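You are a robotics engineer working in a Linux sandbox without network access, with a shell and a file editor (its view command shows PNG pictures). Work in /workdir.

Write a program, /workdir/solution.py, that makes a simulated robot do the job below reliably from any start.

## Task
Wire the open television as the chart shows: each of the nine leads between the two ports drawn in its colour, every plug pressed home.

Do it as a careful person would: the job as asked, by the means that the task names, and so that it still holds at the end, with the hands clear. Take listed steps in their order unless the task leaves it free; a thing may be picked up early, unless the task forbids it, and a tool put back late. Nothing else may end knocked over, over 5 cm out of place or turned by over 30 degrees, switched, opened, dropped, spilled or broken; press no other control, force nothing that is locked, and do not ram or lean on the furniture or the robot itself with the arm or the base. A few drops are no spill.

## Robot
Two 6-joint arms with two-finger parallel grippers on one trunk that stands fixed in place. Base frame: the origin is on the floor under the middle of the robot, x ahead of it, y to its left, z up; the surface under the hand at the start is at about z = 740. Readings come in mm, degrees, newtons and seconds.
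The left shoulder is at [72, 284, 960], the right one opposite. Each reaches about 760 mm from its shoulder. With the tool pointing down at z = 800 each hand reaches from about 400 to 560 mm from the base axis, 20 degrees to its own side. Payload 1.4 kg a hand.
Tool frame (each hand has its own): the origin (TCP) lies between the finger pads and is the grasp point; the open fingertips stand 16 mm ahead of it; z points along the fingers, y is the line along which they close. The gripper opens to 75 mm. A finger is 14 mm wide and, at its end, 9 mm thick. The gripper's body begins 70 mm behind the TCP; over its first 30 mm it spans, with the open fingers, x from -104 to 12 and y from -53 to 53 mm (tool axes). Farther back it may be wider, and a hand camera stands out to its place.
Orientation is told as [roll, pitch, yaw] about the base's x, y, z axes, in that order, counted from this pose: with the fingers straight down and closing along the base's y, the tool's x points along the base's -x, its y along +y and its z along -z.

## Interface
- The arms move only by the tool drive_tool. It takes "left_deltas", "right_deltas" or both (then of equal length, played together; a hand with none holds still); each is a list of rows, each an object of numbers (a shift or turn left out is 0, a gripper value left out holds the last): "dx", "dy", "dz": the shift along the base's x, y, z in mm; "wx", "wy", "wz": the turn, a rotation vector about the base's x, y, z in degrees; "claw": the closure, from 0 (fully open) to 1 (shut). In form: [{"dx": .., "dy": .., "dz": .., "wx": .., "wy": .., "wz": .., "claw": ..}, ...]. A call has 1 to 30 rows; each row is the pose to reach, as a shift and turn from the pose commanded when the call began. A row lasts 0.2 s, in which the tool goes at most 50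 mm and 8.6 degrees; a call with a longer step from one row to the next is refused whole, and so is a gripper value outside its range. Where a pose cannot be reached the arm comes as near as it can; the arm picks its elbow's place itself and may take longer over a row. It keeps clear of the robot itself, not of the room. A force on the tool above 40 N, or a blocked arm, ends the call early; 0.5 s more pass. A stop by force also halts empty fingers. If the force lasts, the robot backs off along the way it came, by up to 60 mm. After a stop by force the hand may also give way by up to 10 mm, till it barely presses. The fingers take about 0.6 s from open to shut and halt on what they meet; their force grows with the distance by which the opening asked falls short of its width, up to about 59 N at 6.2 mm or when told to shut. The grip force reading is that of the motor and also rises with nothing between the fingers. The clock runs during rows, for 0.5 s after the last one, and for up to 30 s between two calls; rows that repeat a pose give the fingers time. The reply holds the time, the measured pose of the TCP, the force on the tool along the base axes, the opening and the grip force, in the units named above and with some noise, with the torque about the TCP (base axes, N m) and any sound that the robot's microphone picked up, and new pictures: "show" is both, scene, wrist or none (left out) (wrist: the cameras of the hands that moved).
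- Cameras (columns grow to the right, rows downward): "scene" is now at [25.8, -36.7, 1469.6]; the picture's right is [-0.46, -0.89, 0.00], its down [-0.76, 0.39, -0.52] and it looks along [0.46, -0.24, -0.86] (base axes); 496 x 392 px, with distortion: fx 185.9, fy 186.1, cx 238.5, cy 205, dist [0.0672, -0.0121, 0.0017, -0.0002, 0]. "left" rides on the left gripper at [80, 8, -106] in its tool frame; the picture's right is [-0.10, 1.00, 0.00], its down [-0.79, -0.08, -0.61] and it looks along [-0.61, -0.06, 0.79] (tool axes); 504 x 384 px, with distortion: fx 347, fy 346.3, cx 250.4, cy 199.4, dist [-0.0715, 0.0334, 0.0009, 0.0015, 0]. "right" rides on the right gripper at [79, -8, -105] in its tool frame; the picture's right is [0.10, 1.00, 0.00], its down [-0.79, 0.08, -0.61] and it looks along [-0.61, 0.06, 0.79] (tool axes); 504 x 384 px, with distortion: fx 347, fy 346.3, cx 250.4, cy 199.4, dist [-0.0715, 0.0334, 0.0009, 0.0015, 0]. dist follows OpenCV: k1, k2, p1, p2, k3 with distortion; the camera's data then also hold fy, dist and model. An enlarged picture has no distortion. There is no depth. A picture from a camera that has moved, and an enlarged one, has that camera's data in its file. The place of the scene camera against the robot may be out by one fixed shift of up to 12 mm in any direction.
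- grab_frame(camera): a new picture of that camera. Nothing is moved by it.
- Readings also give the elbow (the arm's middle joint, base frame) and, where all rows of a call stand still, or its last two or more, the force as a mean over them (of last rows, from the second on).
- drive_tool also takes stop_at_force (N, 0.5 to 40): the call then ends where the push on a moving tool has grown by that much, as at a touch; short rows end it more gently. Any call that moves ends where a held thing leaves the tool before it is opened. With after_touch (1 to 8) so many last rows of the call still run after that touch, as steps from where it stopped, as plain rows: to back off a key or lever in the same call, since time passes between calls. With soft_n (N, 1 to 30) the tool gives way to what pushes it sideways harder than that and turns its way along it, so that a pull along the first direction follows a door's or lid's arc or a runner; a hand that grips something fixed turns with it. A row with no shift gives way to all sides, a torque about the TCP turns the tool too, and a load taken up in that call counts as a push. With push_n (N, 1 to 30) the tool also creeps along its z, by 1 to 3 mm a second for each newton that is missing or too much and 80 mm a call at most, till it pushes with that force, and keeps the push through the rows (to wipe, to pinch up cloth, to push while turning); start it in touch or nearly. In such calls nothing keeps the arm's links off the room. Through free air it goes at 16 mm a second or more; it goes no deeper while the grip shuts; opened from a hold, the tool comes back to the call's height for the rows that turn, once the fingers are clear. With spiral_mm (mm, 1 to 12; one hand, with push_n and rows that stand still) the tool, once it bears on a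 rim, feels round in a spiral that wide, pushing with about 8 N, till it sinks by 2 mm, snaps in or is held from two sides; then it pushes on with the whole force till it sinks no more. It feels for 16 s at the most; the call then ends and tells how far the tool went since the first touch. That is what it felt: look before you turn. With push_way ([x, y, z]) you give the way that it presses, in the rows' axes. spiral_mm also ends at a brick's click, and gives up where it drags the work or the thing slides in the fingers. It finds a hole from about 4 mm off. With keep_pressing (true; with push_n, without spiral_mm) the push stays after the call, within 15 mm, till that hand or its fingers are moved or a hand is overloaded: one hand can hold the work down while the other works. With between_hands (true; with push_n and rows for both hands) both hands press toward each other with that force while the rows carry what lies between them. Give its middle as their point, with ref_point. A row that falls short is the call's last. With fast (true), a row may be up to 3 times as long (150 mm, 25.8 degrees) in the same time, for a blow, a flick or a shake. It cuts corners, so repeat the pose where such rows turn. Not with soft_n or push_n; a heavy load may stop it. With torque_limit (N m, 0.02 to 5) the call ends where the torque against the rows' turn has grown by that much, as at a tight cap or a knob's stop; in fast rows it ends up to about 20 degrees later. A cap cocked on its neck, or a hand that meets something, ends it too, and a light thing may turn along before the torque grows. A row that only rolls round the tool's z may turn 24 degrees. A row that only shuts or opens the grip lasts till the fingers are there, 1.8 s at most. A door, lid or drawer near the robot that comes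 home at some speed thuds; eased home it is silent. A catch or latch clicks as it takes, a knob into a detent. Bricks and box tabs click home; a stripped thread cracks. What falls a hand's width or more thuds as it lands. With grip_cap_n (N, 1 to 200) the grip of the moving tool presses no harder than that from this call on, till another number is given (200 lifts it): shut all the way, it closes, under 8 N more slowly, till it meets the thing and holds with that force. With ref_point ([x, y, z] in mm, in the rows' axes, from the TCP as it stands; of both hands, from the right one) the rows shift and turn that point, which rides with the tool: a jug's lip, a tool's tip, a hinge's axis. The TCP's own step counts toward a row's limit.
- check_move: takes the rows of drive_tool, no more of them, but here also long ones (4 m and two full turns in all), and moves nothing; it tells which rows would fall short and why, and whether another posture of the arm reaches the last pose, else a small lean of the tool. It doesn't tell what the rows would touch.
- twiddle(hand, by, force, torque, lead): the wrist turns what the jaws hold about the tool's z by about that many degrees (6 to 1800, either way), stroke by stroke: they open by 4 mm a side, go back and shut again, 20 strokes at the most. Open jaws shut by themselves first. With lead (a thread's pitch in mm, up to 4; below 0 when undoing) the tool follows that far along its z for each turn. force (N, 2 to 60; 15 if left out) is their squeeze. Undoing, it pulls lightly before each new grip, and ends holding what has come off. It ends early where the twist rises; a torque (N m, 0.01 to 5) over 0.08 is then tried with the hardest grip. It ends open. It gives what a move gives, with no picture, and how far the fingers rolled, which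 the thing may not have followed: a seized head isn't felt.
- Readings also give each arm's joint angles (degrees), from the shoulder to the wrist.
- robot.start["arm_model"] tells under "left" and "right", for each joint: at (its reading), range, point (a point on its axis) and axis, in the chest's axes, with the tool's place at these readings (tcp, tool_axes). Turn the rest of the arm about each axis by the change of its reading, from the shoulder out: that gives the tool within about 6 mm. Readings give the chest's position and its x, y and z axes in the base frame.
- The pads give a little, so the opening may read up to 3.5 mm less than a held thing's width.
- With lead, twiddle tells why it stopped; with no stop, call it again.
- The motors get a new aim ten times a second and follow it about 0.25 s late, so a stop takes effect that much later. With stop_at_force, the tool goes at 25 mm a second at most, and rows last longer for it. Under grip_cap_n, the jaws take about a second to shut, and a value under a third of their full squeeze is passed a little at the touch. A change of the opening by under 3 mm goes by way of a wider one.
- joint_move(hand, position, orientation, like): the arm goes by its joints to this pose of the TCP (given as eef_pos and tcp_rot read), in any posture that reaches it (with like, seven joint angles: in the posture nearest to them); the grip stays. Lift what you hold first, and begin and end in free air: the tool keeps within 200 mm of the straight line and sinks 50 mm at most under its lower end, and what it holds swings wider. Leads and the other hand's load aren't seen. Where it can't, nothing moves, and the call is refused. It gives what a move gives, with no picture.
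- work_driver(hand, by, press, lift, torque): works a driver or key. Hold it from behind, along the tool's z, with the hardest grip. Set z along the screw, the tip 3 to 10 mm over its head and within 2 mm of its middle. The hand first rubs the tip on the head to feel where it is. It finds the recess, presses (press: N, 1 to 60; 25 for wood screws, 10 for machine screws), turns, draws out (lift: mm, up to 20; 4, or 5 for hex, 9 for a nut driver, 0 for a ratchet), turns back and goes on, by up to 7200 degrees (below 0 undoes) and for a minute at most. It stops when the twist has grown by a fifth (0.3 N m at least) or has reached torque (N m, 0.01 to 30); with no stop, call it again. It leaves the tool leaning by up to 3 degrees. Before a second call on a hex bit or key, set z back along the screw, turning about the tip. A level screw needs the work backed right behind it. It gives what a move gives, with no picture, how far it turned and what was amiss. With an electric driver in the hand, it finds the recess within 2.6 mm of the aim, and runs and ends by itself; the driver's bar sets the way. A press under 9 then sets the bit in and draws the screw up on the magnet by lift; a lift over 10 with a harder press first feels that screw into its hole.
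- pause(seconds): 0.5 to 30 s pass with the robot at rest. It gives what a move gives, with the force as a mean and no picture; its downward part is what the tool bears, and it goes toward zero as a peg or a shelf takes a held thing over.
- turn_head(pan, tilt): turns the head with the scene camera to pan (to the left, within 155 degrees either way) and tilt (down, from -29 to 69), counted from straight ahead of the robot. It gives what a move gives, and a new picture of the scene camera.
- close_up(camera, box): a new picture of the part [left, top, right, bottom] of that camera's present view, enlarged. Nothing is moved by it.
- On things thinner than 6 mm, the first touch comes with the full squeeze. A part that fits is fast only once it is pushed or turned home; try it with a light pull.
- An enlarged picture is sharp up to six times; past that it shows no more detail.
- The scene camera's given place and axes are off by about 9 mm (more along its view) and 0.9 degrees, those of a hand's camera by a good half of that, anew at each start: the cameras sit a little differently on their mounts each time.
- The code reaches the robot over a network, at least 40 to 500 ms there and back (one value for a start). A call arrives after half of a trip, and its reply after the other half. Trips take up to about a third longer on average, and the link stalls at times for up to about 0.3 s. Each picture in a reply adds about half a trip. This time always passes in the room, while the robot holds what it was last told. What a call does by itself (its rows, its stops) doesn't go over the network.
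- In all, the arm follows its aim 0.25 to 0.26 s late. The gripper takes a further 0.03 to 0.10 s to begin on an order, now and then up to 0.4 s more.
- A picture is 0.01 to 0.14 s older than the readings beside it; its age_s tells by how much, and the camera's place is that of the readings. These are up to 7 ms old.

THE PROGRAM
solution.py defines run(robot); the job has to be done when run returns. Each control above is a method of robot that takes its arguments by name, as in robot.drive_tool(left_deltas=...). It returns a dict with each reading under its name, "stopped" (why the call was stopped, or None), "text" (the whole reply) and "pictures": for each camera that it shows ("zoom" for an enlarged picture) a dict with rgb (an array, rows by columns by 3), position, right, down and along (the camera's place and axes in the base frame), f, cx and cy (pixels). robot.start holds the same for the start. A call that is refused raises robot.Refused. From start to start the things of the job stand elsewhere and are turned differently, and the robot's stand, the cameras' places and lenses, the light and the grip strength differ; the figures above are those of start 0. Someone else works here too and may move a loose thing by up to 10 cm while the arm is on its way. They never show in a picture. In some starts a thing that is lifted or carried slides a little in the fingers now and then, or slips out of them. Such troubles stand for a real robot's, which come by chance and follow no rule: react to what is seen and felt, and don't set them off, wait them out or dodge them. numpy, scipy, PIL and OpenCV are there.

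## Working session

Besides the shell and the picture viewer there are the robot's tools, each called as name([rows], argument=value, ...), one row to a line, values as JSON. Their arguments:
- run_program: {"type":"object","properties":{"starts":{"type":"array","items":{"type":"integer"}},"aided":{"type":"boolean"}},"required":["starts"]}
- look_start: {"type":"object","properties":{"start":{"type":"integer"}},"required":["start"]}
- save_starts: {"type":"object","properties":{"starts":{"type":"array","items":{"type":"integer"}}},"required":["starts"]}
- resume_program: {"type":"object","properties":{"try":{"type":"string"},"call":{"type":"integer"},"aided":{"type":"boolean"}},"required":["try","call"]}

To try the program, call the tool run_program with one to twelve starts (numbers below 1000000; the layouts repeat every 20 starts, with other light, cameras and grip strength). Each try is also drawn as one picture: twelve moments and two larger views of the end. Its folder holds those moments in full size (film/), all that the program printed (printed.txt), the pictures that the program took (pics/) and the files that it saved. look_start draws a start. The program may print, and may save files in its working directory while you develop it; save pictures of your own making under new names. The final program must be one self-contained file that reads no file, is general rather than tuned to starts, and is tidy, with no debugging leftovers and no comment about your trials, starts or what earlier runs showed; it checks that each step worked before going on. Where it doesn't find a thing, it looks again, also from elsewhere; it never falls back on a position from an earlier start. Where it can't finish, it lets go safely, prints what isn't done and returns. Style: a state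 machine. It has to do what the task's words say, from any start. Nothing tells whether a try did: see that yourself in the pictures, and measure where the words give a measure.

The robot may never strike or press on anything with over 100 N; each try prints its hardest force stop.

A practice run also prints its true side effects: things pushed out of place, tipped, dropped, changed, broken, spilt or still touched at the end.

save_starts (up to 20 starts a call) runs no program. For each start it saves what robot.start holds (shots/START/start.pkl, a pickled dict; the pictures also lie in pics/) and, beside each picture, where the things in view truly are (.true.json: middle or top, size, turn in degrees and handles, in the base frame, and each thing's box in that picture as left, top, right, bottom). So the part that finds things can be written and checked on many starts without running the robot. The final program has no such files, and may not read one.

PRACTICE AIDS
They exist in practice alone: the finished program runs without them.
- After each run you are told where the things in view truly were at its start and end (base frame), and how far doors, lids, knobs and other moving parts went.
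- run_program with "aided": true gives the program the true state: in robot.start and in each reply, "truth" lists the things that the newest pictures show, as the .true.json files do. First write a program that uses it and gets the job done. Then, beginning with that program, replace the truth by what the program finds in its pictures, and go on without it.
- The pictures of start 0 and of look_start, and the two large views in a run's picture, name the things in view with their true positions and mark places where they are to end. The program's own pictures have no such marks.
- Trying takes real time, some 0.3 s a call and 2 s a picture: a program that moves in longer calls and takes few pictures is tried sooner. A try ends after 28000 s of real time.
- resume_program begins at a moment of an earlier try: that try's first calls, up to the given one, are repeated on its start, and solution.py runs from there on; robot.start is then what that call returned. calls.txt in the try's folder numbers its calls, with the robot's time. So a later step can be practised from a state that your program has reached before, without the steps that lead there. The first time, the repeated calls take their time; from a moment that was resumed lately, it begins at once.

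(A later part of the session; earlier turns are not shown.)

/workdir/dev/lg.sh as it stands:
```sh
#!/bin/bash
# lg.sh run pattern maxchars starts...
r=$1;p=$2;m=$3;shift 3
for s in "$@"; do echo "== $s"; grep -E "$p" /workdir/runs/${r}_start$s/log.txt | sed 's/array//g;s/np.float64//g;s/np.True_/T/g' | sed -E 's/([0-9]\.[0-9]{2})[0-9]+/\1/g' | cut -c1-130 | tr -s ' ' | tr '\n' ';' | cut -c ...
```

run_program(starts=[0,2,3,4,5,7,9,11,12,13], aided=true)

```text
start 0: the program ran to its end; ended at 127 s after 112 calls; force stops 0; side effects: tw yellow a is still touched; picture: runs/029_start0/film.png
truly, at the start (base frame, mm): yellow lead middle [388.0, -165.0, 746.0]; yellow plug middle [275.0, -165.0, 748.0], turned -90.0 degrees; yellow plug middle [501.0, -165.0, 748.0], turned -90.0 degrees; blue lead middle [388.0, -200.0, 746.0]; blue plug middle [275.0, -200.0, 748.0], turned -90.0 degrees; blue plug middle [501.0, -200.0, 748.0], turned -90.0 degrees; brown lead middle [388.0, -235.0, 746.0]; brown plug middle [275.0, -235.0, 748.0], turned -90.0 degrees; brown plug middle [501.0, -235.0, 748.0], turned -90.0 degrees; green lead middle [388.0, -270.0, 746.0]; green plug middle [275.0, -270.0, 748.0], turned -90.0 degrees; green plug middle [501.0, -270.0, 748.0], turned -90.0 degrees; white lead middle [388.0, -305.0, 746.0]; white plug middle [275.0, -305.0, 748.0], turned -90.0 degrees; white plug middle [501.0, -305.0, 748.0], turned -90.0 degrees; pink lead middle [388.0, -340.0, 746.0]
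truly, at the end (base frame, mm): yellow lead middle [414.0, 45.0, 808.0]; yellow plug middle [324.0, 61.0, 815.0], turned -89.0 degrees; yellow plug middle [508.0, 25.0, 752.0], turned -96.0 degrees; blue lead middle [386.0, -193.0, 746.0]; blue plug middle [273.0, -197.0, 748.0], turned -87.0 degrees; brown lead middle [385.0, -228.0, 746.0]; brown plug middle [273.0, -231.0, 748.0], turned -87.0 degrees; green lead middle [385.0, -263.0, 746.0]; green plug middle [272.0, -266.0, 748.0], turned -87.0 degrees; white lead middle [385.0, -298.0, 746.0]; white plug middle [272.0, -301.0, 748.0], turned -87.0 degrees; white plug middle [498.0, -301.0, 748.0], turned -92.0 degrees; pink lead middle [385.0, -333.0, 746.0]; pink plug middle [498.0, -336.0, 748.0], turned -93.0 degrees; purple lead middle [384.0, -368.0, 746.0]; purple plug middle [497.0, -371.0, 748.0], turned -93.0 degrees

start 2: the program ran to its end; ended at 105 s after 83 calls; force stops 0; side effects: tw green a is still touched; picture: runs/029_start2/film.png
truly, at the start (base frame, mm): yellow lead middle [391.0, -218.0, 746.0]; yellow plug middle [278.0, -211.0, 748.0], turned -94.0 degrees; yellow plug middle [504.0, -226.0, 748.0], turned -94.0 degrees; blue lead middle [389.0, -253.0, 746.0]; blue plug middle [276.0, -246.0, 748.0], turned -94.0 degrees; blue plug middle [501.0, -261.0, 748.0], turned -94.0 degrees; brown lead middle [386.0, -288.0, 746.0]; brown plug middle [274.0, -280.0, 748.0], turned -94.0 degrees; brown plug middle [499.0, -296.0, 748.0], turned -94.0 degrees; green lead middle [384.0, -323.0, 746.0]; green plug middle [271.0, -315.0, 748.0], turned -94.0 degrees; green plug middle [497.0, -331.0, 748.0], turned -94.0 degrees; white lead middle [382.0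, -358.0, 746.0]; white plug middle [269.0, -350.0, 748.0], turned -94.0 degrees; white plug middle [494.0, -366.0, 748.0], turned -94.0 degrees; pink lead middle [379.0, -393.0, 746.0]
truly, at the end (base frame, mm): yellow lead middle [388.0, -215.0, 746.0]; yellow plug middle [275.0, -207.0, 748.0], turned -95.0 degrees; yellow plug middle [500.0, -222.0, 748.0], turned -93.0 degrees; blue lead middle [384.0, -250.0, 746.0]; blue plug middle [272.0, -241.0, 748.0], turned -95.0 degrees; blue plug middle [497.0, -257.0, 748.0], turned -92.0 degrees; brown lead middle [381.0, -285.0, 746.0]; brown plug middle [494.0, -292.0, 748.0], turned -92.0 degrees; green lead middle [466.0, 1.0, 790.0]; green plug middle [361.0, 15.0, 820.0], turned -85.0 degrees; green plug middle [568.0, -21.0, 752.0], turned -98.0 degrees; white lead middle [369.0, -358.0, 746.0]; white plug middle [482.0, -366.0, 748.0], turned -90.0 degrees; pink lead middle [371.0, -391.0, 746.0]; pink plug middle [484.0, -398.0, 748.0], turned -92.0 degrees; purple lead middle [368.0, -426.0, 746.0]

start 3: the program ran to its end; ended at 143 s after 120 calls; force stops 0; side effects: tw blue b is still touched; picture: runs/029_start3/film.png
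truly, at the start (base frame, mm): yellow lead middle [382.0, -165.0, 746.0]; yellow plug middle [269.0, -174.0, 748.0], turned -86.0 degrees; yellow plug middle [494.0, -157.0, 748.0], turned -86.0 degrees; blue lead middle [384.0, -200.0, 746.0]; blue plug middle [272.0, -209.0, 748.0], turned -86.0 degrees; blue plug middle [497.0, -191.0, 748.0], turned -86.0 degrees; brown lead middle [387.0, -235.0, 746.0]; brown plug middle [274.0, -244.0, 748.0], turned -86.0 degrees; brown plug middle [500.0, -226.0, 748.0], turned -86.0 degrees; green lead middle [390.0, -270.0, 746.0]; green plug middle [277.0, -278.0, 748.0], turned -86.0 degrees; green plug middle [502.0, -261.0, 748.0], turned -86.0 degrees; white lead middle [392.0, -305.0, 746.0]; white plug middle [280.0, -313.0, 748.0], turned -86.0 degrees; white plug middle [505.0, -296.0, 748.0], turned -86.0 degrees; pink lead middle [395.0, -340.0, 746.0]
truly, at the end (base frame, mm): yellow lead middle [382.0, -164.0, 746.0]; yellow plug middle [269.0, -173.0, 748.0], turned -85.0 degrees; blue lead middle [284.0, 136.0, 809.0]; blue plug middle [200.0, 136.0, 751.0], turned -83.0 degrees; blue plug middle [391.0, 135.0, 830.0], turned -91.0 degrees; brown lead middle [388.0, -233.0, 746.0]; brown plug middle [275.0, -242.0, 748.0], turned -85.0 degrees; green lead middle [390.0, -268.0, 746.0]; green plug middle [503.0, -259.0, 748.0], turned -86.0 degrees; white lead middle [393.0, -303.0, 746.0]; white plug middle [281.0, -312.0, 748.0], turned -85.0 degrees; white plug middle [506.0, -294.0, 748.0], turned -86.0 degrees; pink lead middle [396.0, -338.0, 746.0]; pink plug middle [283.0, -347.0, 748.0], turned -85.0 degrees; pink plug middle [509.0, -329.0, 748.0], turned -86.0 degrees; purple lead middle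 [398.0, -373.0, 746.0]

start 4: the program ran to its end; ended at 157 s after 165 calls; force stops 0; side effects: tw brown b is still touched; picture: runs/029_start4/film.png
truly, at the start (base frame, mm): yellow lead middle [350.0, -215.0, 746.0]; yellow plug middle [237.0, -212.0, 748.0], turned -92.0 degrees; blue lead middle [349.0, -250.0, 746.0]; blue plug middle [236.0, -247.0, 748.0], turned -92.0 degrees; blue plug middle [462.0, -253.0, 748.0], turned -92.0 degrees; brown lead middle [348.0, -285.0, 746.0]; brown plug middle [235.0, -282.0, 748.0], turned -92.0 degrees; brown plug middle [461.0, -288.0, 748.0], turned -92.0 degrees; green lead middle [347.0, -320.0, 746.0]; green plug middle [234.0, -317.0, 748.0], turned -92.0 degrees; green plug middle [460.0, -323.0, 748.0], turned -92.0 degrees; white lead middle [346.0, -355.0, 746.0]; white plug middle [233.0, -352.0, 748.0], turned -92.0 degrees; white plug middle [459.0, -358.0, 748.0], turned -92.0 degrees; pink lead middle [345.0, -390.0, 746.0]; pink plug middle [232.0, -387.0, 748.0], turned -92.0 degrees
truly, at the end (base frame, mm): yellow lead middle [351.0, -214.0, 746.0]; yellow plug middle [238.0, -211.0, 748.0], turned -91.0 degrees; yellow plug middle [464.0, -217.0, 748.0], turned -92.0 degrees; blue lead middle [350.0, -249.0, 746.0]; blue plug middle [237.0, -246.0, 748.0], turned -92.0 degrees; blue plug middle [463.0, -252.0, 748.0], turned -92.0 degrees; brown lead middle [240.0, -62.0, 801.0]; brown plug middle [145.0, -84.0, 746.0], turned -78.0 degrees; brown plug middle [336.0, -52.0, 827.0], turned -89.0 degrees; green lead middle [348.0, -319.0, 746.0]; green plug middle [235.0, -316.0, 748.0], turned -92.0 degrees; green plug middle [461.0, -322.0, 748.0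], turned -92.0 degrees; white lead middle [347.0, -354.0, 746.0]; white plug middle [460.0, -357.0, 748.0], turned -92.0 degrees; pink lead middle [346.0, -389.0, 746.0]; pink plug middle [459.0, -392.0, 748.0], turned -92.0 degrees

start 5: the program ran to its end; ended at 202 s after 153 calls; force stops 1, the hardest at 40 N; side effects: tw white a is still touched; picture: runs/029_start5/film.png
truly, at the start (base frame, mm): yellow lead middle [407.0, -176.0, 746.0]; yellow plug middle [294.0, -169.0, 748.0], turned -93.0 degrees; yellow plug middle [520.0, -182.0, 748.0], turned -93.0 degrees; blue lead middle [405.0, -211.0, 746.0]; blue plug middle [292.0, -204.0, 748.0], turned -93.0 degrees; blue plug middle [518.0, -217.0, 748.0], turned -93.0 degrees; brown lead middle [403.0, -246.0, 746.0]; brown plug middle [290.0, -239.0, 748.0], turned -93.0 degrees; brown plug middle [516.0, -252.0, 748.0], turned -93.0 degrees; green lead middle [401.0, -281.0, 746.0]; green plug middle [288.0, -274.0, 748.0], turned -93.0 degrees; green plug middle [514.0, -287.0, 748.0], turned -93.0 degrees; white lead middle [399.0, -316.0, 746.0]; white plug middle [286.0, -309.0, 748.0], turned -93.0 degrees; white plug middle [512.0, -322.0, 748.0], turned -93.0 degrees; pink lead middle [397.0, -350.0, 746.0]
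truly, at the end (base frame, mm): yellow lead middle [409.0, -167.0, 746.0]; yellow plug middle [296.0, -164.0, 748.0], turned -89.0 degrees; blue lead middle [406.0, -202.0, 746.0]; blue plug middle [293.0, -199.0, 748.0], turned -89.0 degrees; brown lead middle [403.0, -237.0, 746.0]; brown plug middle [290.0, -234.0, 748.0], turned -89.0 degrees; green lead middle [400.0, -271.0, 746.0]; green plug middle [287.0, -269.0, 748.0], turned -89.0 degrees; green plug middle [513.0, -281.0, 748.0], turned -97.0 degrees; white lead middle [500.0, 101.0, 825.0]; white plug middle [461.0, 110.0, 825.0], turned -82.0 degrees; white plug middle [564.0, 93.0, 752.0], turned -112.0 degrees; pink lead middle [394.0, -344.0, 746.0]; pink plug middle [506.0, -352.0, 748.0], turned -95.0 degrees; purple lead middle [392.0, -377.0, 746.0]; purple plug middle [279.0, -374.0, 748.0], turned -89.0 degrees

start 7: the program ran to its end; ended at 199 s after 218 calls; force stops 0; side effects: tw green b is still touched; picture: runs/029_start7/film.png
truly, at the start (base frame, mm): yellow lead middle [346.0, -215.0, 746.0]; yellow plug middle [233.0, -213.0, 748.0], turned -91.0 degrees; yellow plug middle [459.0, -218.0, 748.0], turned -91.0 degrees; blue lead middle [345.0, -250.0, 746.0]; blue plug middle [232.0, -248.0, 748.0], turned -91.0 degrees; blue plug middle [458.0, -253.0, 748.0], turned -91.0 degrees; brown lead middle [344.0, -285.0, 746.0]; brown plug middle [231.0, -283.0, 748.0], turned -91.0 degrees; brown plug middle [457.0, -288.0, 748.0], turned -91.0 degrees; green lead middle [343.0, -320.0, 746.0]; green plug middle [231.0, -318.0, 748.0], turned -91.0 degrees; green plug middle [456.0, -323.0, 748.0], turned -91.0 degrees; white lead middle [343.0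, -355.0, 746.0]; white plug middle [230.0, -353.0, 748.0], turned -91.0 degrees; white plug middle [456.0, -358.0, 748.0], turned -91.0 degrees; pink lead middle [342.0, -390.0, 746.0]
truly, at the end (base frame, mm): yellow lead middle [346.0, -215.0, 746.0]; yellow plug middle [233.0, -213.0, 748.0], turned -91.0 degrees; yellow plug middle [459.0, -218.0, 748.0], turned -91.0 degrees; blue lead middle [345.0, -250.0, 746.0]; blue plug middle [232.0, -248.0, 748.0], turned -91.0 degrees; blue plug middle [458.0, -252.0, 748.0], turned -91.0 degrees; brown lead middle [344.0, -285.0, 746.0]; brown plug middle [231.0, -283.0, 748.0], turned -91.0 degrees; brown plug middle [457.0, -287.0, 748.0], turned -91.0 degrees; green lead middle [324.0, -21.0, 804.0]; green plug middle [280.0, -88.0, 775.0], turned -81.0 degrees; green plug middle [417.0, -12.0, 819.0], turned -81.0 degrees; white plug middle [456.0, -357.0, 748.0], turned -91.0 degrees; purple lead middle [341.0, -425.0, 746.0]; red lead middle [341.0, -460.0, 746.0]; red plug middle [228.0, -457.0, 748.0], turned -91.0 degrees

start 9: the program ran to its end; ended at 133 s after 133 calls; force stops 0; side effects: tw blue a is still touched; picture: runs/029_start9/film.png
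truly, at the start (base frame, mm): yellow lead middle [338.0, -165.0, 746.0]; yellow plug middle [225.0, -165.0, 748.0], turned -90.0 degrees; yellow plug middle [451.0, -165.0, 748.0], turned -90.0 degrees; blue lead middle [338.0, -200.0, 746.0]; blue plug middle [225.0, -200.0, 748.0], turned -90.0 degrees; blue plug middle [451.0, -200.0, 748.0], turned -90.0 degrees; brown lead middle [338.0, -235.0, 746.0]; brown plug middle [225.0, -235.0, 748.0], turned -90.0 degrees; brown plug middle [451.0, -235.0, 748.0], turned -90.0 degrees; green lead middle [338.0, -270.0, 746.0]; green plug middle [225.0, -270.0, 748.0], turned -90.0 degrees; green plug middle [451.0, -270.0, 748.0], turned -90.0 degrees; white lead middle [338.0, -305.0, 746.0]; white plug middle [225.0, -305.0, 748.0], turned -90.0 degrees; white plug middle [451.0, -305.0, 748.0], turned -90.0 degrees; pink lead middle [338.0, -340.0, 746.0]
truly, at the end (base frame, mm): yellow lead middle [336.0, -165.0, 746.0]; yellow plug middle [223.0, -163.0, 748.0], turned -92.0 degrees; blue lead middle [458.0, 67.0, 805.0]; blue plug middle [378.0, 73.0, 814.0], turned -88.0 degrees; brown lead middle [336.0, -236.0, 746.0]; brown plug middle [223.0, -235.0, 748.0], turned -92.0 degrees; brown plug middle [449.0, -236.0, 748.0], turned -89.0 degrees; green lead middle [337.0, -272.0, 746.0]; green plug middle [450.0, -271.0, 748.0], turned -89.0 degrees; white lead middle [337.0, -307.0, 746.0]; white plug middle [450.0, -306.0, 748.0], turned -89.0 degrees; pink lead middle [337.0, -342.0, 746.0]; pink plug middle [450.0, -342.0, 748.0], turned -89.0 degrees; purple lead middle [337.0, -377.0, 746.0]; red lead middle [337.0, -412.0, 746.0]; red plug middle [224.0, -411.0, 748.0], turned -91.0 degrees

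start 11: the program ran to its end; ended at 252 s after 219 calls; force stops 0; side effects: tw yellow b is still touched; picture: runs/029_start11/film.png
truly, at the start (base frame, mm): yellow lead middle [401.0, -225.0, 746.0]; yellow plug middle [289.0, -212.0, 748.0], turned -97.0 degrees; yellow plug middle [513.0, -239.0, 748.0], turned -97.0 degrees; blue lead middle [397.0, -260.0, 746.0]; blue plug middle [284.0, -246.0, 748.0], turned -97.0 degrees; blue plug middle [509.0, -274.0, 748.0], turned -97.0 degrees; brown lead middle [392.0, -295.0, 746.0]; brown plug middle [280.0, -281.0, 748.0], turned -97.0 degrees; brown plug middle [505.0, -308.0, 748.0], turned -97.0 degrees; green lead middle [388.0, -329.0, 746.0]; green plug middle [276.0, -316.0, 748.0], turned -97.0 degrees; green plug middle [500.0, -343.0, 748.0], turned -97.0 degrees; white lead middle [384.0, -364.0, 746.0]; white plug middle [272.0, -351.0, 748.0], turned -97.0 degrees; white plug middle [496.0, -378.0, 748.0], turned -97.0 degrees; pink lead middle [380.0, -399.0, 746.0]
truly, at the end (base frame, mm): yellow lead middle [227.0, -42.0, 777.0]; yellow plug middle [171.0, -57.0, 685.0], turned -76.0 degrees; yellow plug middle [308.0, -26.0, 813.0], turned -90.0 degrees; blue lead middle [398.0, -259.0, 746.0]; blue plug middle [287.0, -242.0, 748.0], turned -96.0 degrees; blue plug middle [508.0, -284.0, 748.0], turned -106.0 degrees; brown lead middle [396.0, -289.0, 746.0]; brown plug middle [284.0, -276.0, 748.0], turned -96.0 degrees; brown plug middle [508.0, -305.0, 748.0], turned -99.0 degrees; green lead middle [392.0, -323.0, 746.0]; green plug middle [504.0, -337.0, 748.0], turned -98.0 degrees; white lead middle [388.0, -358.0, 746.0]; white plug middle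 [500.0, -371.0, 748.0], turned -97.0 degrees; pink lead middle [384.0, -393.0, 746.0]; pink plug middle [496.0, -406.0, 748.0], turned -97.0 degrees; orange lead middle [371.0, -498.0, 746.0]

start 12: the program ran to its end; ended at 80 s after 69 calls; force stops 0; side effects: tw brown a is still touched; picture: runs/029_start12/film.png
truly, at the start (base frame, mm): yellow lead middle [393.0, -123.0, 746.0]; yellow plug middle [281.0, -117.0, 748.0], turned -93.0 degrees; yellow plug middle [506.0, -130.0, 748.0], turned -93.0 degrees; blue lead middle [391.0, -158.0, 746.0]; blue plug middle [278.0, -151.0, 748.0], turned -93.0 degrees; blue plug middle [504.0, -165.0, 748.0], turned -93.0 degrees; brown lead middle [389.0, -193.0, 746.0]; brown plug middle [276.0, -186.0, 748.0], turned -93.0 degrees; brown plug middle [502.0, -200.0, 748.0], turned -93.0 degrees; green lead middle [387.0, -228.0, 746.0]; green plug middle [274.0, -221.0, 748.0], turned -93.0 degrees; green plug middle [500.0, -235.0, 748.0], turned -93.0 degrees; white lead middle [385.0, -263.0, 746.0]; white plug middle [272.0, -256.0, 748.0], turned -93.0 degrees; white plug middle [498.0, -270.0, 748.0], turned -93.0 degrees; pink lead middle [383.0, -298.0, 746.0]
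truly, at the end (base frame, mm): yellow lead middle [385.0, -132.0, 746.0]; yellow plug middle [272.0, -128.0, 748.0], turned -94.0 degrees; yellow plug middle [498.0, -132.0, 748.0], turned -88.0 degrees; blue lead middle [382.0, -164.0, 746.0]; blue plug middle [270.0, -150.0, 748.0], turned -98.0 degrees; blue plug middle [495.0, -171.0, 748.0], turned -90.0 degrees; brown lead middle [473.0, 35.0, 780.0]; brown plug middle [373.0, 28.0, 821.0], turned -87.0 degrees; green lead middle [379.0, -236.0, 746.0]; green plug middle [267.0, -223.0, 748.0], turned -100.0 degrees; green plug middle [491.0, -240.0, 748.0], turned -89.0 degrees; white lead middle [378.0, -271.0, 746.0]; white plug middle [266.0, -259.0, 748.0], turned -99.0 degrees; white plug middle [491.0, -274.0, 748.0], turned -88.0 degrees; pink lead middle [376.0, -306.0, 746.0]; pink plug middle [489.0, -309.0, 748.0], turned -89.0 degrees

start 13: the program ran to its end; ended at 157 s after 143 calls; force stops 0; side effects: tw white b is still touched; picture: runs/029_start13/film.png
truly, at the start (base frame, mm): yellow lead middle [340.0, -167.0, 746.0]; yellow plug middle [227.0, -167.0, 748.0], turned -90.0 degrees; yellow plug middle [453.0, -168.0, 748.0], turned -90.0 degrees; blue lead middle [340.0, -202.0, 746.0]; blue plug middle [227.0, -202.0, 748.0], turned -90.0 degrees; blue plug middle [453.0, -203.0, 748.0], turned -90.0 degrees; brown lead middle [340.0, -237.0, 746.0]; brown plug middle [227.0, -237.0, 748.0], turned -90.0 degrees; brown plug middle [453.0, -238.0, 748.0], turned -90.0 degrees; green lead middle [340.0, -272.0, 746.0]; green plug middle [227.0, -272.0, 748.0], turned -90.0 degrees; green plug middle [453.0, -273.0, 748.0], turned -90.0 degrees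; white lead middle [340.0, -307.0, 746.0]; white plug middle [227.0, -307.0, 748.0], turned -90.0 degrees; white plug middle [453.0, -308.0, 748.0], turned -90.0 degrees; pink lead middle [340.0, -342.0, 746.0]
truly, at the end (base frame, mm): yellow lead middle [341.0, -169.0, 746.0]; yellow plug middle [228.0, -169.0, 748.0], turned -90.0 degrees; blue lead middle [341.0, -204.0, 746.0]; blue plug middle [228.0, -204.0, 748.0], turned -90.0 degrees; blue plug middle [454.0, -205.0, 748.0], turned -90.0 degrees; brown lead middle [341.0, -239.0, 746.0]; brown plug middle [227.0, -239.0, 748.0], turned -90.0 degrees; brown plug middle [454.0, -240.0, 748.0], turned -90.0 degrees; green lead middle [340.0, -274.0, 746.0]; green plug middle [453.0, -275.0, 748.0], turned -90.0 degrees; white lead middle [272.0, 98.0, 838.0]; white plug middle [232.0, 37.0, 782.0], turned -44.0 degrees; white plug middle [338.0, 114.0, 829.0], turned -99.0 degrees; pink lead middle [340.0, -344.0, 746.0]; pink plug middle [227.0, -344.0, 748.0], turned -90.0 degrees; pink plug middle [453.0, -344.0, 748.0], turned -90.0 degrees
```

```bash
cd /workdir; ls; ls dev; ls runs | tail -5; wc -l dev/p*.py dev/e21.py dev/e20.py dev/etools.py dev/ecommon.py
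```

```text
dev
pics
runs
shots
solution.py
start0
a.png
all.py
b.png
ba0.pkl
ba0.py
ba1.pkl
ba1.py
boxes.py
boxes.txt
dv.py
e1.py
e10.py
e11.py
e12.py
e13.py
e14.py
e15.py
e16.py
e17.py
e18.py
e19.py
e2.py
e20.py
e21.py
e3.py
e4.py
e5.py
e6.py
e7.py
e8.py
e9.py
ecommon.py
etools.py
fing.py
fing2.py
fitrect.py
held.py
held2.py
kin0.py
lay.py
layouts.pkl
lg.sh
lib.py
m.py
m0.png
m12.png
m18.png
m6.png
mk.sh
mont.py
ortho.py
p0_dbg.py
p1_geom.py
p2_tv.py
p3_plug.py
p4_hand.py
p5_arm.py
p6_work.py
plate.pkl
plate.py
plate2.py
reach.py
reg.pkl
reg.py
shape.py
t.py
v.sh
zv.py
029_start3
029_start4
029_start5
029_start7
029_start9
   20 dev/p0_dbg.py
  239 dev/p1_geom.py
  102 dev/p2_tv.py
  147 dev/p3_plug.py
   83 dev/p4_hand.py
  170 dev/p5_arm.py
  111 dev/p6_work.py
   16 dev/plate.py
   18 dev/plate2.py
   26 dev/e21.py
  148 dev/e20.py
   53 dev/etools.py
   84 dev/ecommon.py
 1217 total
```

```bash
cd /workdir; dev/lg.sh 029 "GRIP|TURN|T x|LOST|leans|picked" 1500 0 2 3 4 5
```

```text
== 0
GRIP 1 0 1.4 11.0 3.4;GRIP 1.5 0 1.4 10.4 6.0;GRIP 2 0 1.4 9.8 39.5;GRIP 3 0 2.0 10.5 6.9;GRIP 1 0 2.7 10.6 5.7;GRIP 1.5 0 1.3 10.5 5.3;GRIP 2 0 1.3 10.3 6.9;GRIP 1 0 1.4 10.0 40.4; held 28 picked true 59 est 50 1.11 ([273.0, -166.0, 748.0], -89.0, 90);leans -20 10;TURN from 56 to 15; T x 18.3 y -1.4 z 5.9 lean -20 tilt 36 left 4.6 true 41 grip 6.0; T x 19.0 y -1.1 z 6.7 lean -20 tilt 36 left 5.3 true 40 grip 6.0; T x 18.5 y -0.2 z 9.5 lean -20 tilt 36 left 4.9 true 40 grip 5.9; T x 18.6 y -0.1 z 9.4 lean -20 tilt 36 left 4.9 true 39 grip 6.3; T x 17.7 y 0.1 z 9.2 lean -20 tilt 34 left 4.0 true 37 grip 6.4; T x 15.7 y 1.2 z 9.4 lean -20 tilt 25 left 2.0 true 31 grip 5.9; T x 15.4 y 2.3 z 8.3 lean -4 tilt 24 left 1.7 true 34 grip 5.1; T x 14.9 y 2.2 z 7.7 lean 3 tilt 22 left 1.2 true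 33 grip 5.5; T x 14.7 y 2.1 z 7.4 lean 3 tilt 21 left 1.0 true 33 grip 5.3; T x 14.2 y 1.8 z 7.2 lean 3 tilt 19 left 0.5 true 31 grip 6.0;TURNED wanted 15 thought 21 true 32.0 0.1 10.4 6.0;TURN from 32 to 5; T x 19.2 y -1.4 z 6.5 lean 3 tilt 35 left 6.0 true 35 grip 5.5; T x 15.6 y -0.2 z 6.6 lean 3 tilt 25 left 2.4 true 34 grip 4.8; T x 16.1 y 3.7 z 11.1 lean 10 tilt 25 left 3.3 true 40 grip 4.8; T x 15.7 y 3.9 z 6.9 lean 10 tilt 25 left 2.6 true 40 grip 4.7; T x 16.2 y 3.4 z 6.8 lean 10 tilt 25 left 3.0 true 40 grip 4.8; T x 15.9 y 2.8 z 6.9 lean 10 tilt 25 left 2.8 true 38 grip 5.0; T x 14.0 y 0.5 z 8.4 lean 10 tilt 19 left 1.1 true 33 grip 5.2; T x 13.9 y -0.2 z 8.2 lean 10 tilt 18 left 1.0 tr

== 2
GRIP 1 0 2.0 10.6 5.0;GRIP 1.5 0 2.0 10.2 25.2;GRIP 2 0 1.4 10.5 4.1;GRIP 3 0 1.5 10.8 3.4;GRIP 1 0 2.0 9.8 23.5;GRIP 1.5 0 1.4 11.0 3.4;GRIP 2 0 1.9 9.9 20.7;GRIP 2 0 1.5 10.8 3.7; held 29 picked true 57 est -18 0.28 ([262.0, -315.0, 749.0], -95.0, 90);leans -40 15;TURN from 56 to 15; T x 24.7 y 3.3 z 13.2 lean -21 tilt 35 left 11.0 true 38 grip 2.8; T x 24.8 y 3.3 z 13.5 lean -21 tilt 35 left 11.1 true 39 grip 3.4; T x 25.1 y 3.1 z 12.6 lean -21 tilt 35 left 11.4 true 41 grip 3.3; T x 25.0 y 3.0 z 11.1 lean -21 tilt 35 left 11.3 true 44 grip 2.9; T x 24.0 y 3.0 z 10.8 lean -21 tilt 35 left 10.3 true 46 grip 3.4; T x 23.1 y 2.8 z 10.4 lean -21 tilt 35 left 9.4 true 46 grip 3.7; T x 21.6 y 2.8 z 9.1 lean -21 tilt 35 left 7.9 true 47 grip 3.0; T x 21.1 y 2.2 z 9.1 lean -21 tilt 35 left 7.4 true 47 grip 3.4; T x 20.6 y 2.4 z 8.7 lean -21 tilt 35 left 7.0 true 47 grip 3.6; T x 20.5 y 2.2 z 8.9 lean -21 tilt 35 left 6.8 true 46 grip 3.0; T x 20.3 y 2.1 z 9.1 lean -21 tilt 35 left 6.6 true 45 grip 3.2; T x 20.4 y 1.7 z 9.0 lean -21 tilt 35 left 6.8 true 44 grip 2.8; T x 20.1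 y 2.1 z 9.4 lean -21 tilt 35 left 6.4 true 44 grip 3.6; T x 19.8 y 1.8 z 9.6 lean -21 tilt 35 left 6.2 true 43 grip 3.6;TURNED wanted 15 thought 68 true 75.0 0.2 10.7 3.8;TURN from 75 to 35;TURNED wanted 35 thought 77 true 86.5 0.0 10.7 3.7;

== 3
GRIP 1 0 1.4 17.9 3.9;GRIP 1.5 0 2.0 17.1 4.5;GRIP 2 0 1.4 17.6 2.6;GRIP 3 0 1.4 17.8 4.8;GRIP 1 0 1.2 17.3 20.5;GRIP 1.5 0 1.3 17.6 3.1;GRIP 2 0 1.4 17.8 4.9;GRIP 1.5 0 2.3 17.6 6.3; held 29 picked true -51 est -15 0.56 ([498.0, -191.0, 748.0], -86.0, 90);leans -40 -25;TURN from -46 to 15; T x -27.4 y 1.4 z -0.2 lean -25 tilt -71 left 13.7 true 74 grip 5.4; T x -27.3 y 1.2 z 1.3 lean -25 tilt -71 left 13.6 true 74 grip 5.9; T x -27.0 y -0.2 z 3.7 lean -25 tilt -71 left 13.3 true 73 grip 6.0; T x -12.4 y -0.8 z 11.4 lean -25 tilt -13 left -1.2 true 74 grip 5.6; T x -7.6 y -1.8 z 5.7 lean -33 tilt 29 left -6.1 true 82 grip 6.0;TURNED wanted 15 thought 62 true -49.0 0.2 17.6 5.9;TURN from -49 to 35;TURNED wanted 35 thought -49 true -52.5 1.2 17.7 4.3;TURN from -53 to 5;TURNED wanted 5 thought -52 true -53.0 1.5 17.9 4.8;TURN from -53 to 25;TURNED wanted 25 thought -54 true -52.0 0.2 17.8 5.1;TURN from -52 to -10;TURNED wanted -10 thought -55 true -54.0 0.1 17.6 4.4;TURN from -54 to 12; T x -29.6 y -4.2 z -5.3 lean -25 tilt -79 left 15.9 true 78 grip 4.5; T x -27.5 y -2.0 z -0.8 lean -25 tilt -79 left 13.8 true 78 grip 5.0; T x -23.3 y -1.9 z 4.7 lean -25 tilt -68 left 9.7 true 78 grip 4.1; T x -15.5 y 2.8 z 9.6 lean -25 tilt -25 left 1.9 true 79 grip 4.6; T x -11.5 y -0.9 z 4.5 lean -30 tilt -2 left -2.2 true 84 grip 4.4;TURNED wanted 12 thought 28 true -53.5 0.1 17.6 4.9;

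== 4
GRIP 1 0 1.9 13.7 5.2;GRIP 1.5 0 1.4 13.8 5.1;GRIP 2 0 1.2 13.7 5.8;GRIP 3 0 1.2 13.6 5.3;GRIP 1 0 1.5 13.5 5.4;GRIP 1.5 0 1.4 13.6 5.5;GRIP 2 0 1.2 13.5 4.9;GRIP 1 0 1.4 13.6 4.9; held 28 picked true -51 est -12 0.6 ([463.0, -286.0, 749.0], -94.0, 90);leans -30 25;TURN from -53 to 15; T x -14.4 y -13.9 z 10.5 lean 18 tilt -20 left 1.5 true 35 grip 4.8;TURNED wanted 15 thought -22 true -58.0 7.8 13.8 4.5;TURN from -58 to 35; T x -16.1 y 0.6 z 8.0 lean 23 tilt -27 left 5.8 true 39 grip 4.0; T x -17.1 y -2.1 z 5.5 lean 7 tilt -27 left 6.6 true 53 grip 5.1; T x -16.3 y -4.4 z 4.7 lean -9 tilt -27 left 5.8 true 69 grip 4.6; T x -16.4 y -2.9 z 5.1 lean -25 tilt -27 left 5.9 true 85 grip 4.8; T x -16.8 y -1.7 z 6.3 lean -30 tilt -27 left 6.4 true 90 grip 4.2; T x -14.7 y 0.4 z 7.5 lean -30 tilt -21 left 4.4 true 90 grip 4.4; T x -11.1 y 0.8 z 9.0 lean -30 tilt -8 left 1.7 true 91 grip 4.4; T x -8.5 y 1.2 z 9.3 lean -30 tilt 3 left -0.2 true 91 grip 4.2;TURNED wanted 35 thought 34 true -60.0 0.5 13.8 4.3;TURN from -60 to 5; T x -15.2 y 1.2 z 8.7 lean 25 tilt -24 left 1.6 true 36 grip 4.7; T x -16.4 y -2.3 z 6.4 lean 9 tilt -24 left 2.7 true 51 grip 4.1; T x -16.9 y -3.8 z 4.4 lean -7 tilt -24 left 3.2 true 66 grip 4.1; T x -16.1 y -2.9 z 5.1 lean -23 tilt -24 left 2.4 true 83 grip 4.6; T x -15.8 y -2.4 z 5.8 lean -23 tilt -24 left 2.1 true 83 grip 4.4; T x -13.3 y -0.3 z 8.2 lean -23 tilt -16 left -0.4 true 83 grip 4.2;TURNED wanted 5 thought 7 true -60.5 0.1 13.8 4.8;TURN from -60 

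== 5
GRIP 1 0 1.5 17.6 3.9;GRIP 1.5 0 2.3 17.6 5.8;GRIP 2 0 1.7 17.9 1.4;GRIP 3 0 1.6 18.0 4.9;GRIP 1 0 1.5 17.1 19.8;GRIP 1.5 0 1.7 17.8 2.3;GRIP 2 0 1.6 17.6 5.0;GRIP 1.5 0 1.6 17.7 5.6; held 28 picked true 60 est 56 0.75 ([284.0, -307.0, 749.0], -91.0, 90);leans -40 -25;TURN from 61 to 15; T x 30.3 y 3.1 z 14.7 lean -26 tilt 35 left 24.2 true 38 grip 5.1; T x 22.9 y -1.2 z 4.8 lean -26 tilt 35 left 12.9 true 37 grip 5.2; T x 22.7 y -0.7 z 4.9 lean -26 tilt 35 left 12.7 true 37 grip 5.0; T x 22.3 y -1.0 z 4.7 lean -26 tilt 35 left 12.2 true 36 grip 5.7; T x 21.0 y -0.9 z 5.7 lean -26 tilt 35 left 11.0 true 31 grip 5.2; T x 16.8 y -1.1 z 7.0 lean -26 tilt 31 left 7.2 true 19 grip 4.4; T x 14.4 y -0.4 z 7.3 lean -26 tilt 21 left 4.8 true 11 grip 4.3; T x 10.9 y -0.5 z 8.5 lean -25 tilt 7 left 1.5 true 2 grip 4.8; T x 10.2 y 0.2 z 8.0 lean -25 tilt -6 left 0.7 true 5 grip 4.4;TURNED wanted 15 thought 21 true 23.0 1.8 17.7 4.1;TURN from 23 to 35;TURNED wanted 35 thought 23 true -24.0 0.2 17.7 3.7;TURN from -24 to 5; T x -21.3 y 5.1 z 10.1 lean -25 tilt -49 left 7.1 true 51 grip 3.5; T x -16.9 y 3.7 z 9.5 lean -25 tilt -31 left 2.8 true 52 grip 4.6; T x -15.4 y 2.8 z 9.3 lean -25 tilt -25 left 1.2 true 52 grip 3.4; T x -12.3 y 1.7 z 9.1 lean -25 tilt -12 left -1.9 true 52 grip 3.5;TURNED wanted 5 thought 14 true -29.5 0.4 17.7 3.8;TURN from -30 to 25; T x -32.5 y -2.7 z 0.5 lean -25 tilt -54 left 19.4 true 71 grip 3.8; T x -32.0 y -2.9 z 0.5 lean -25 tilt -54 left 18.8 true 70 grip 3
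```

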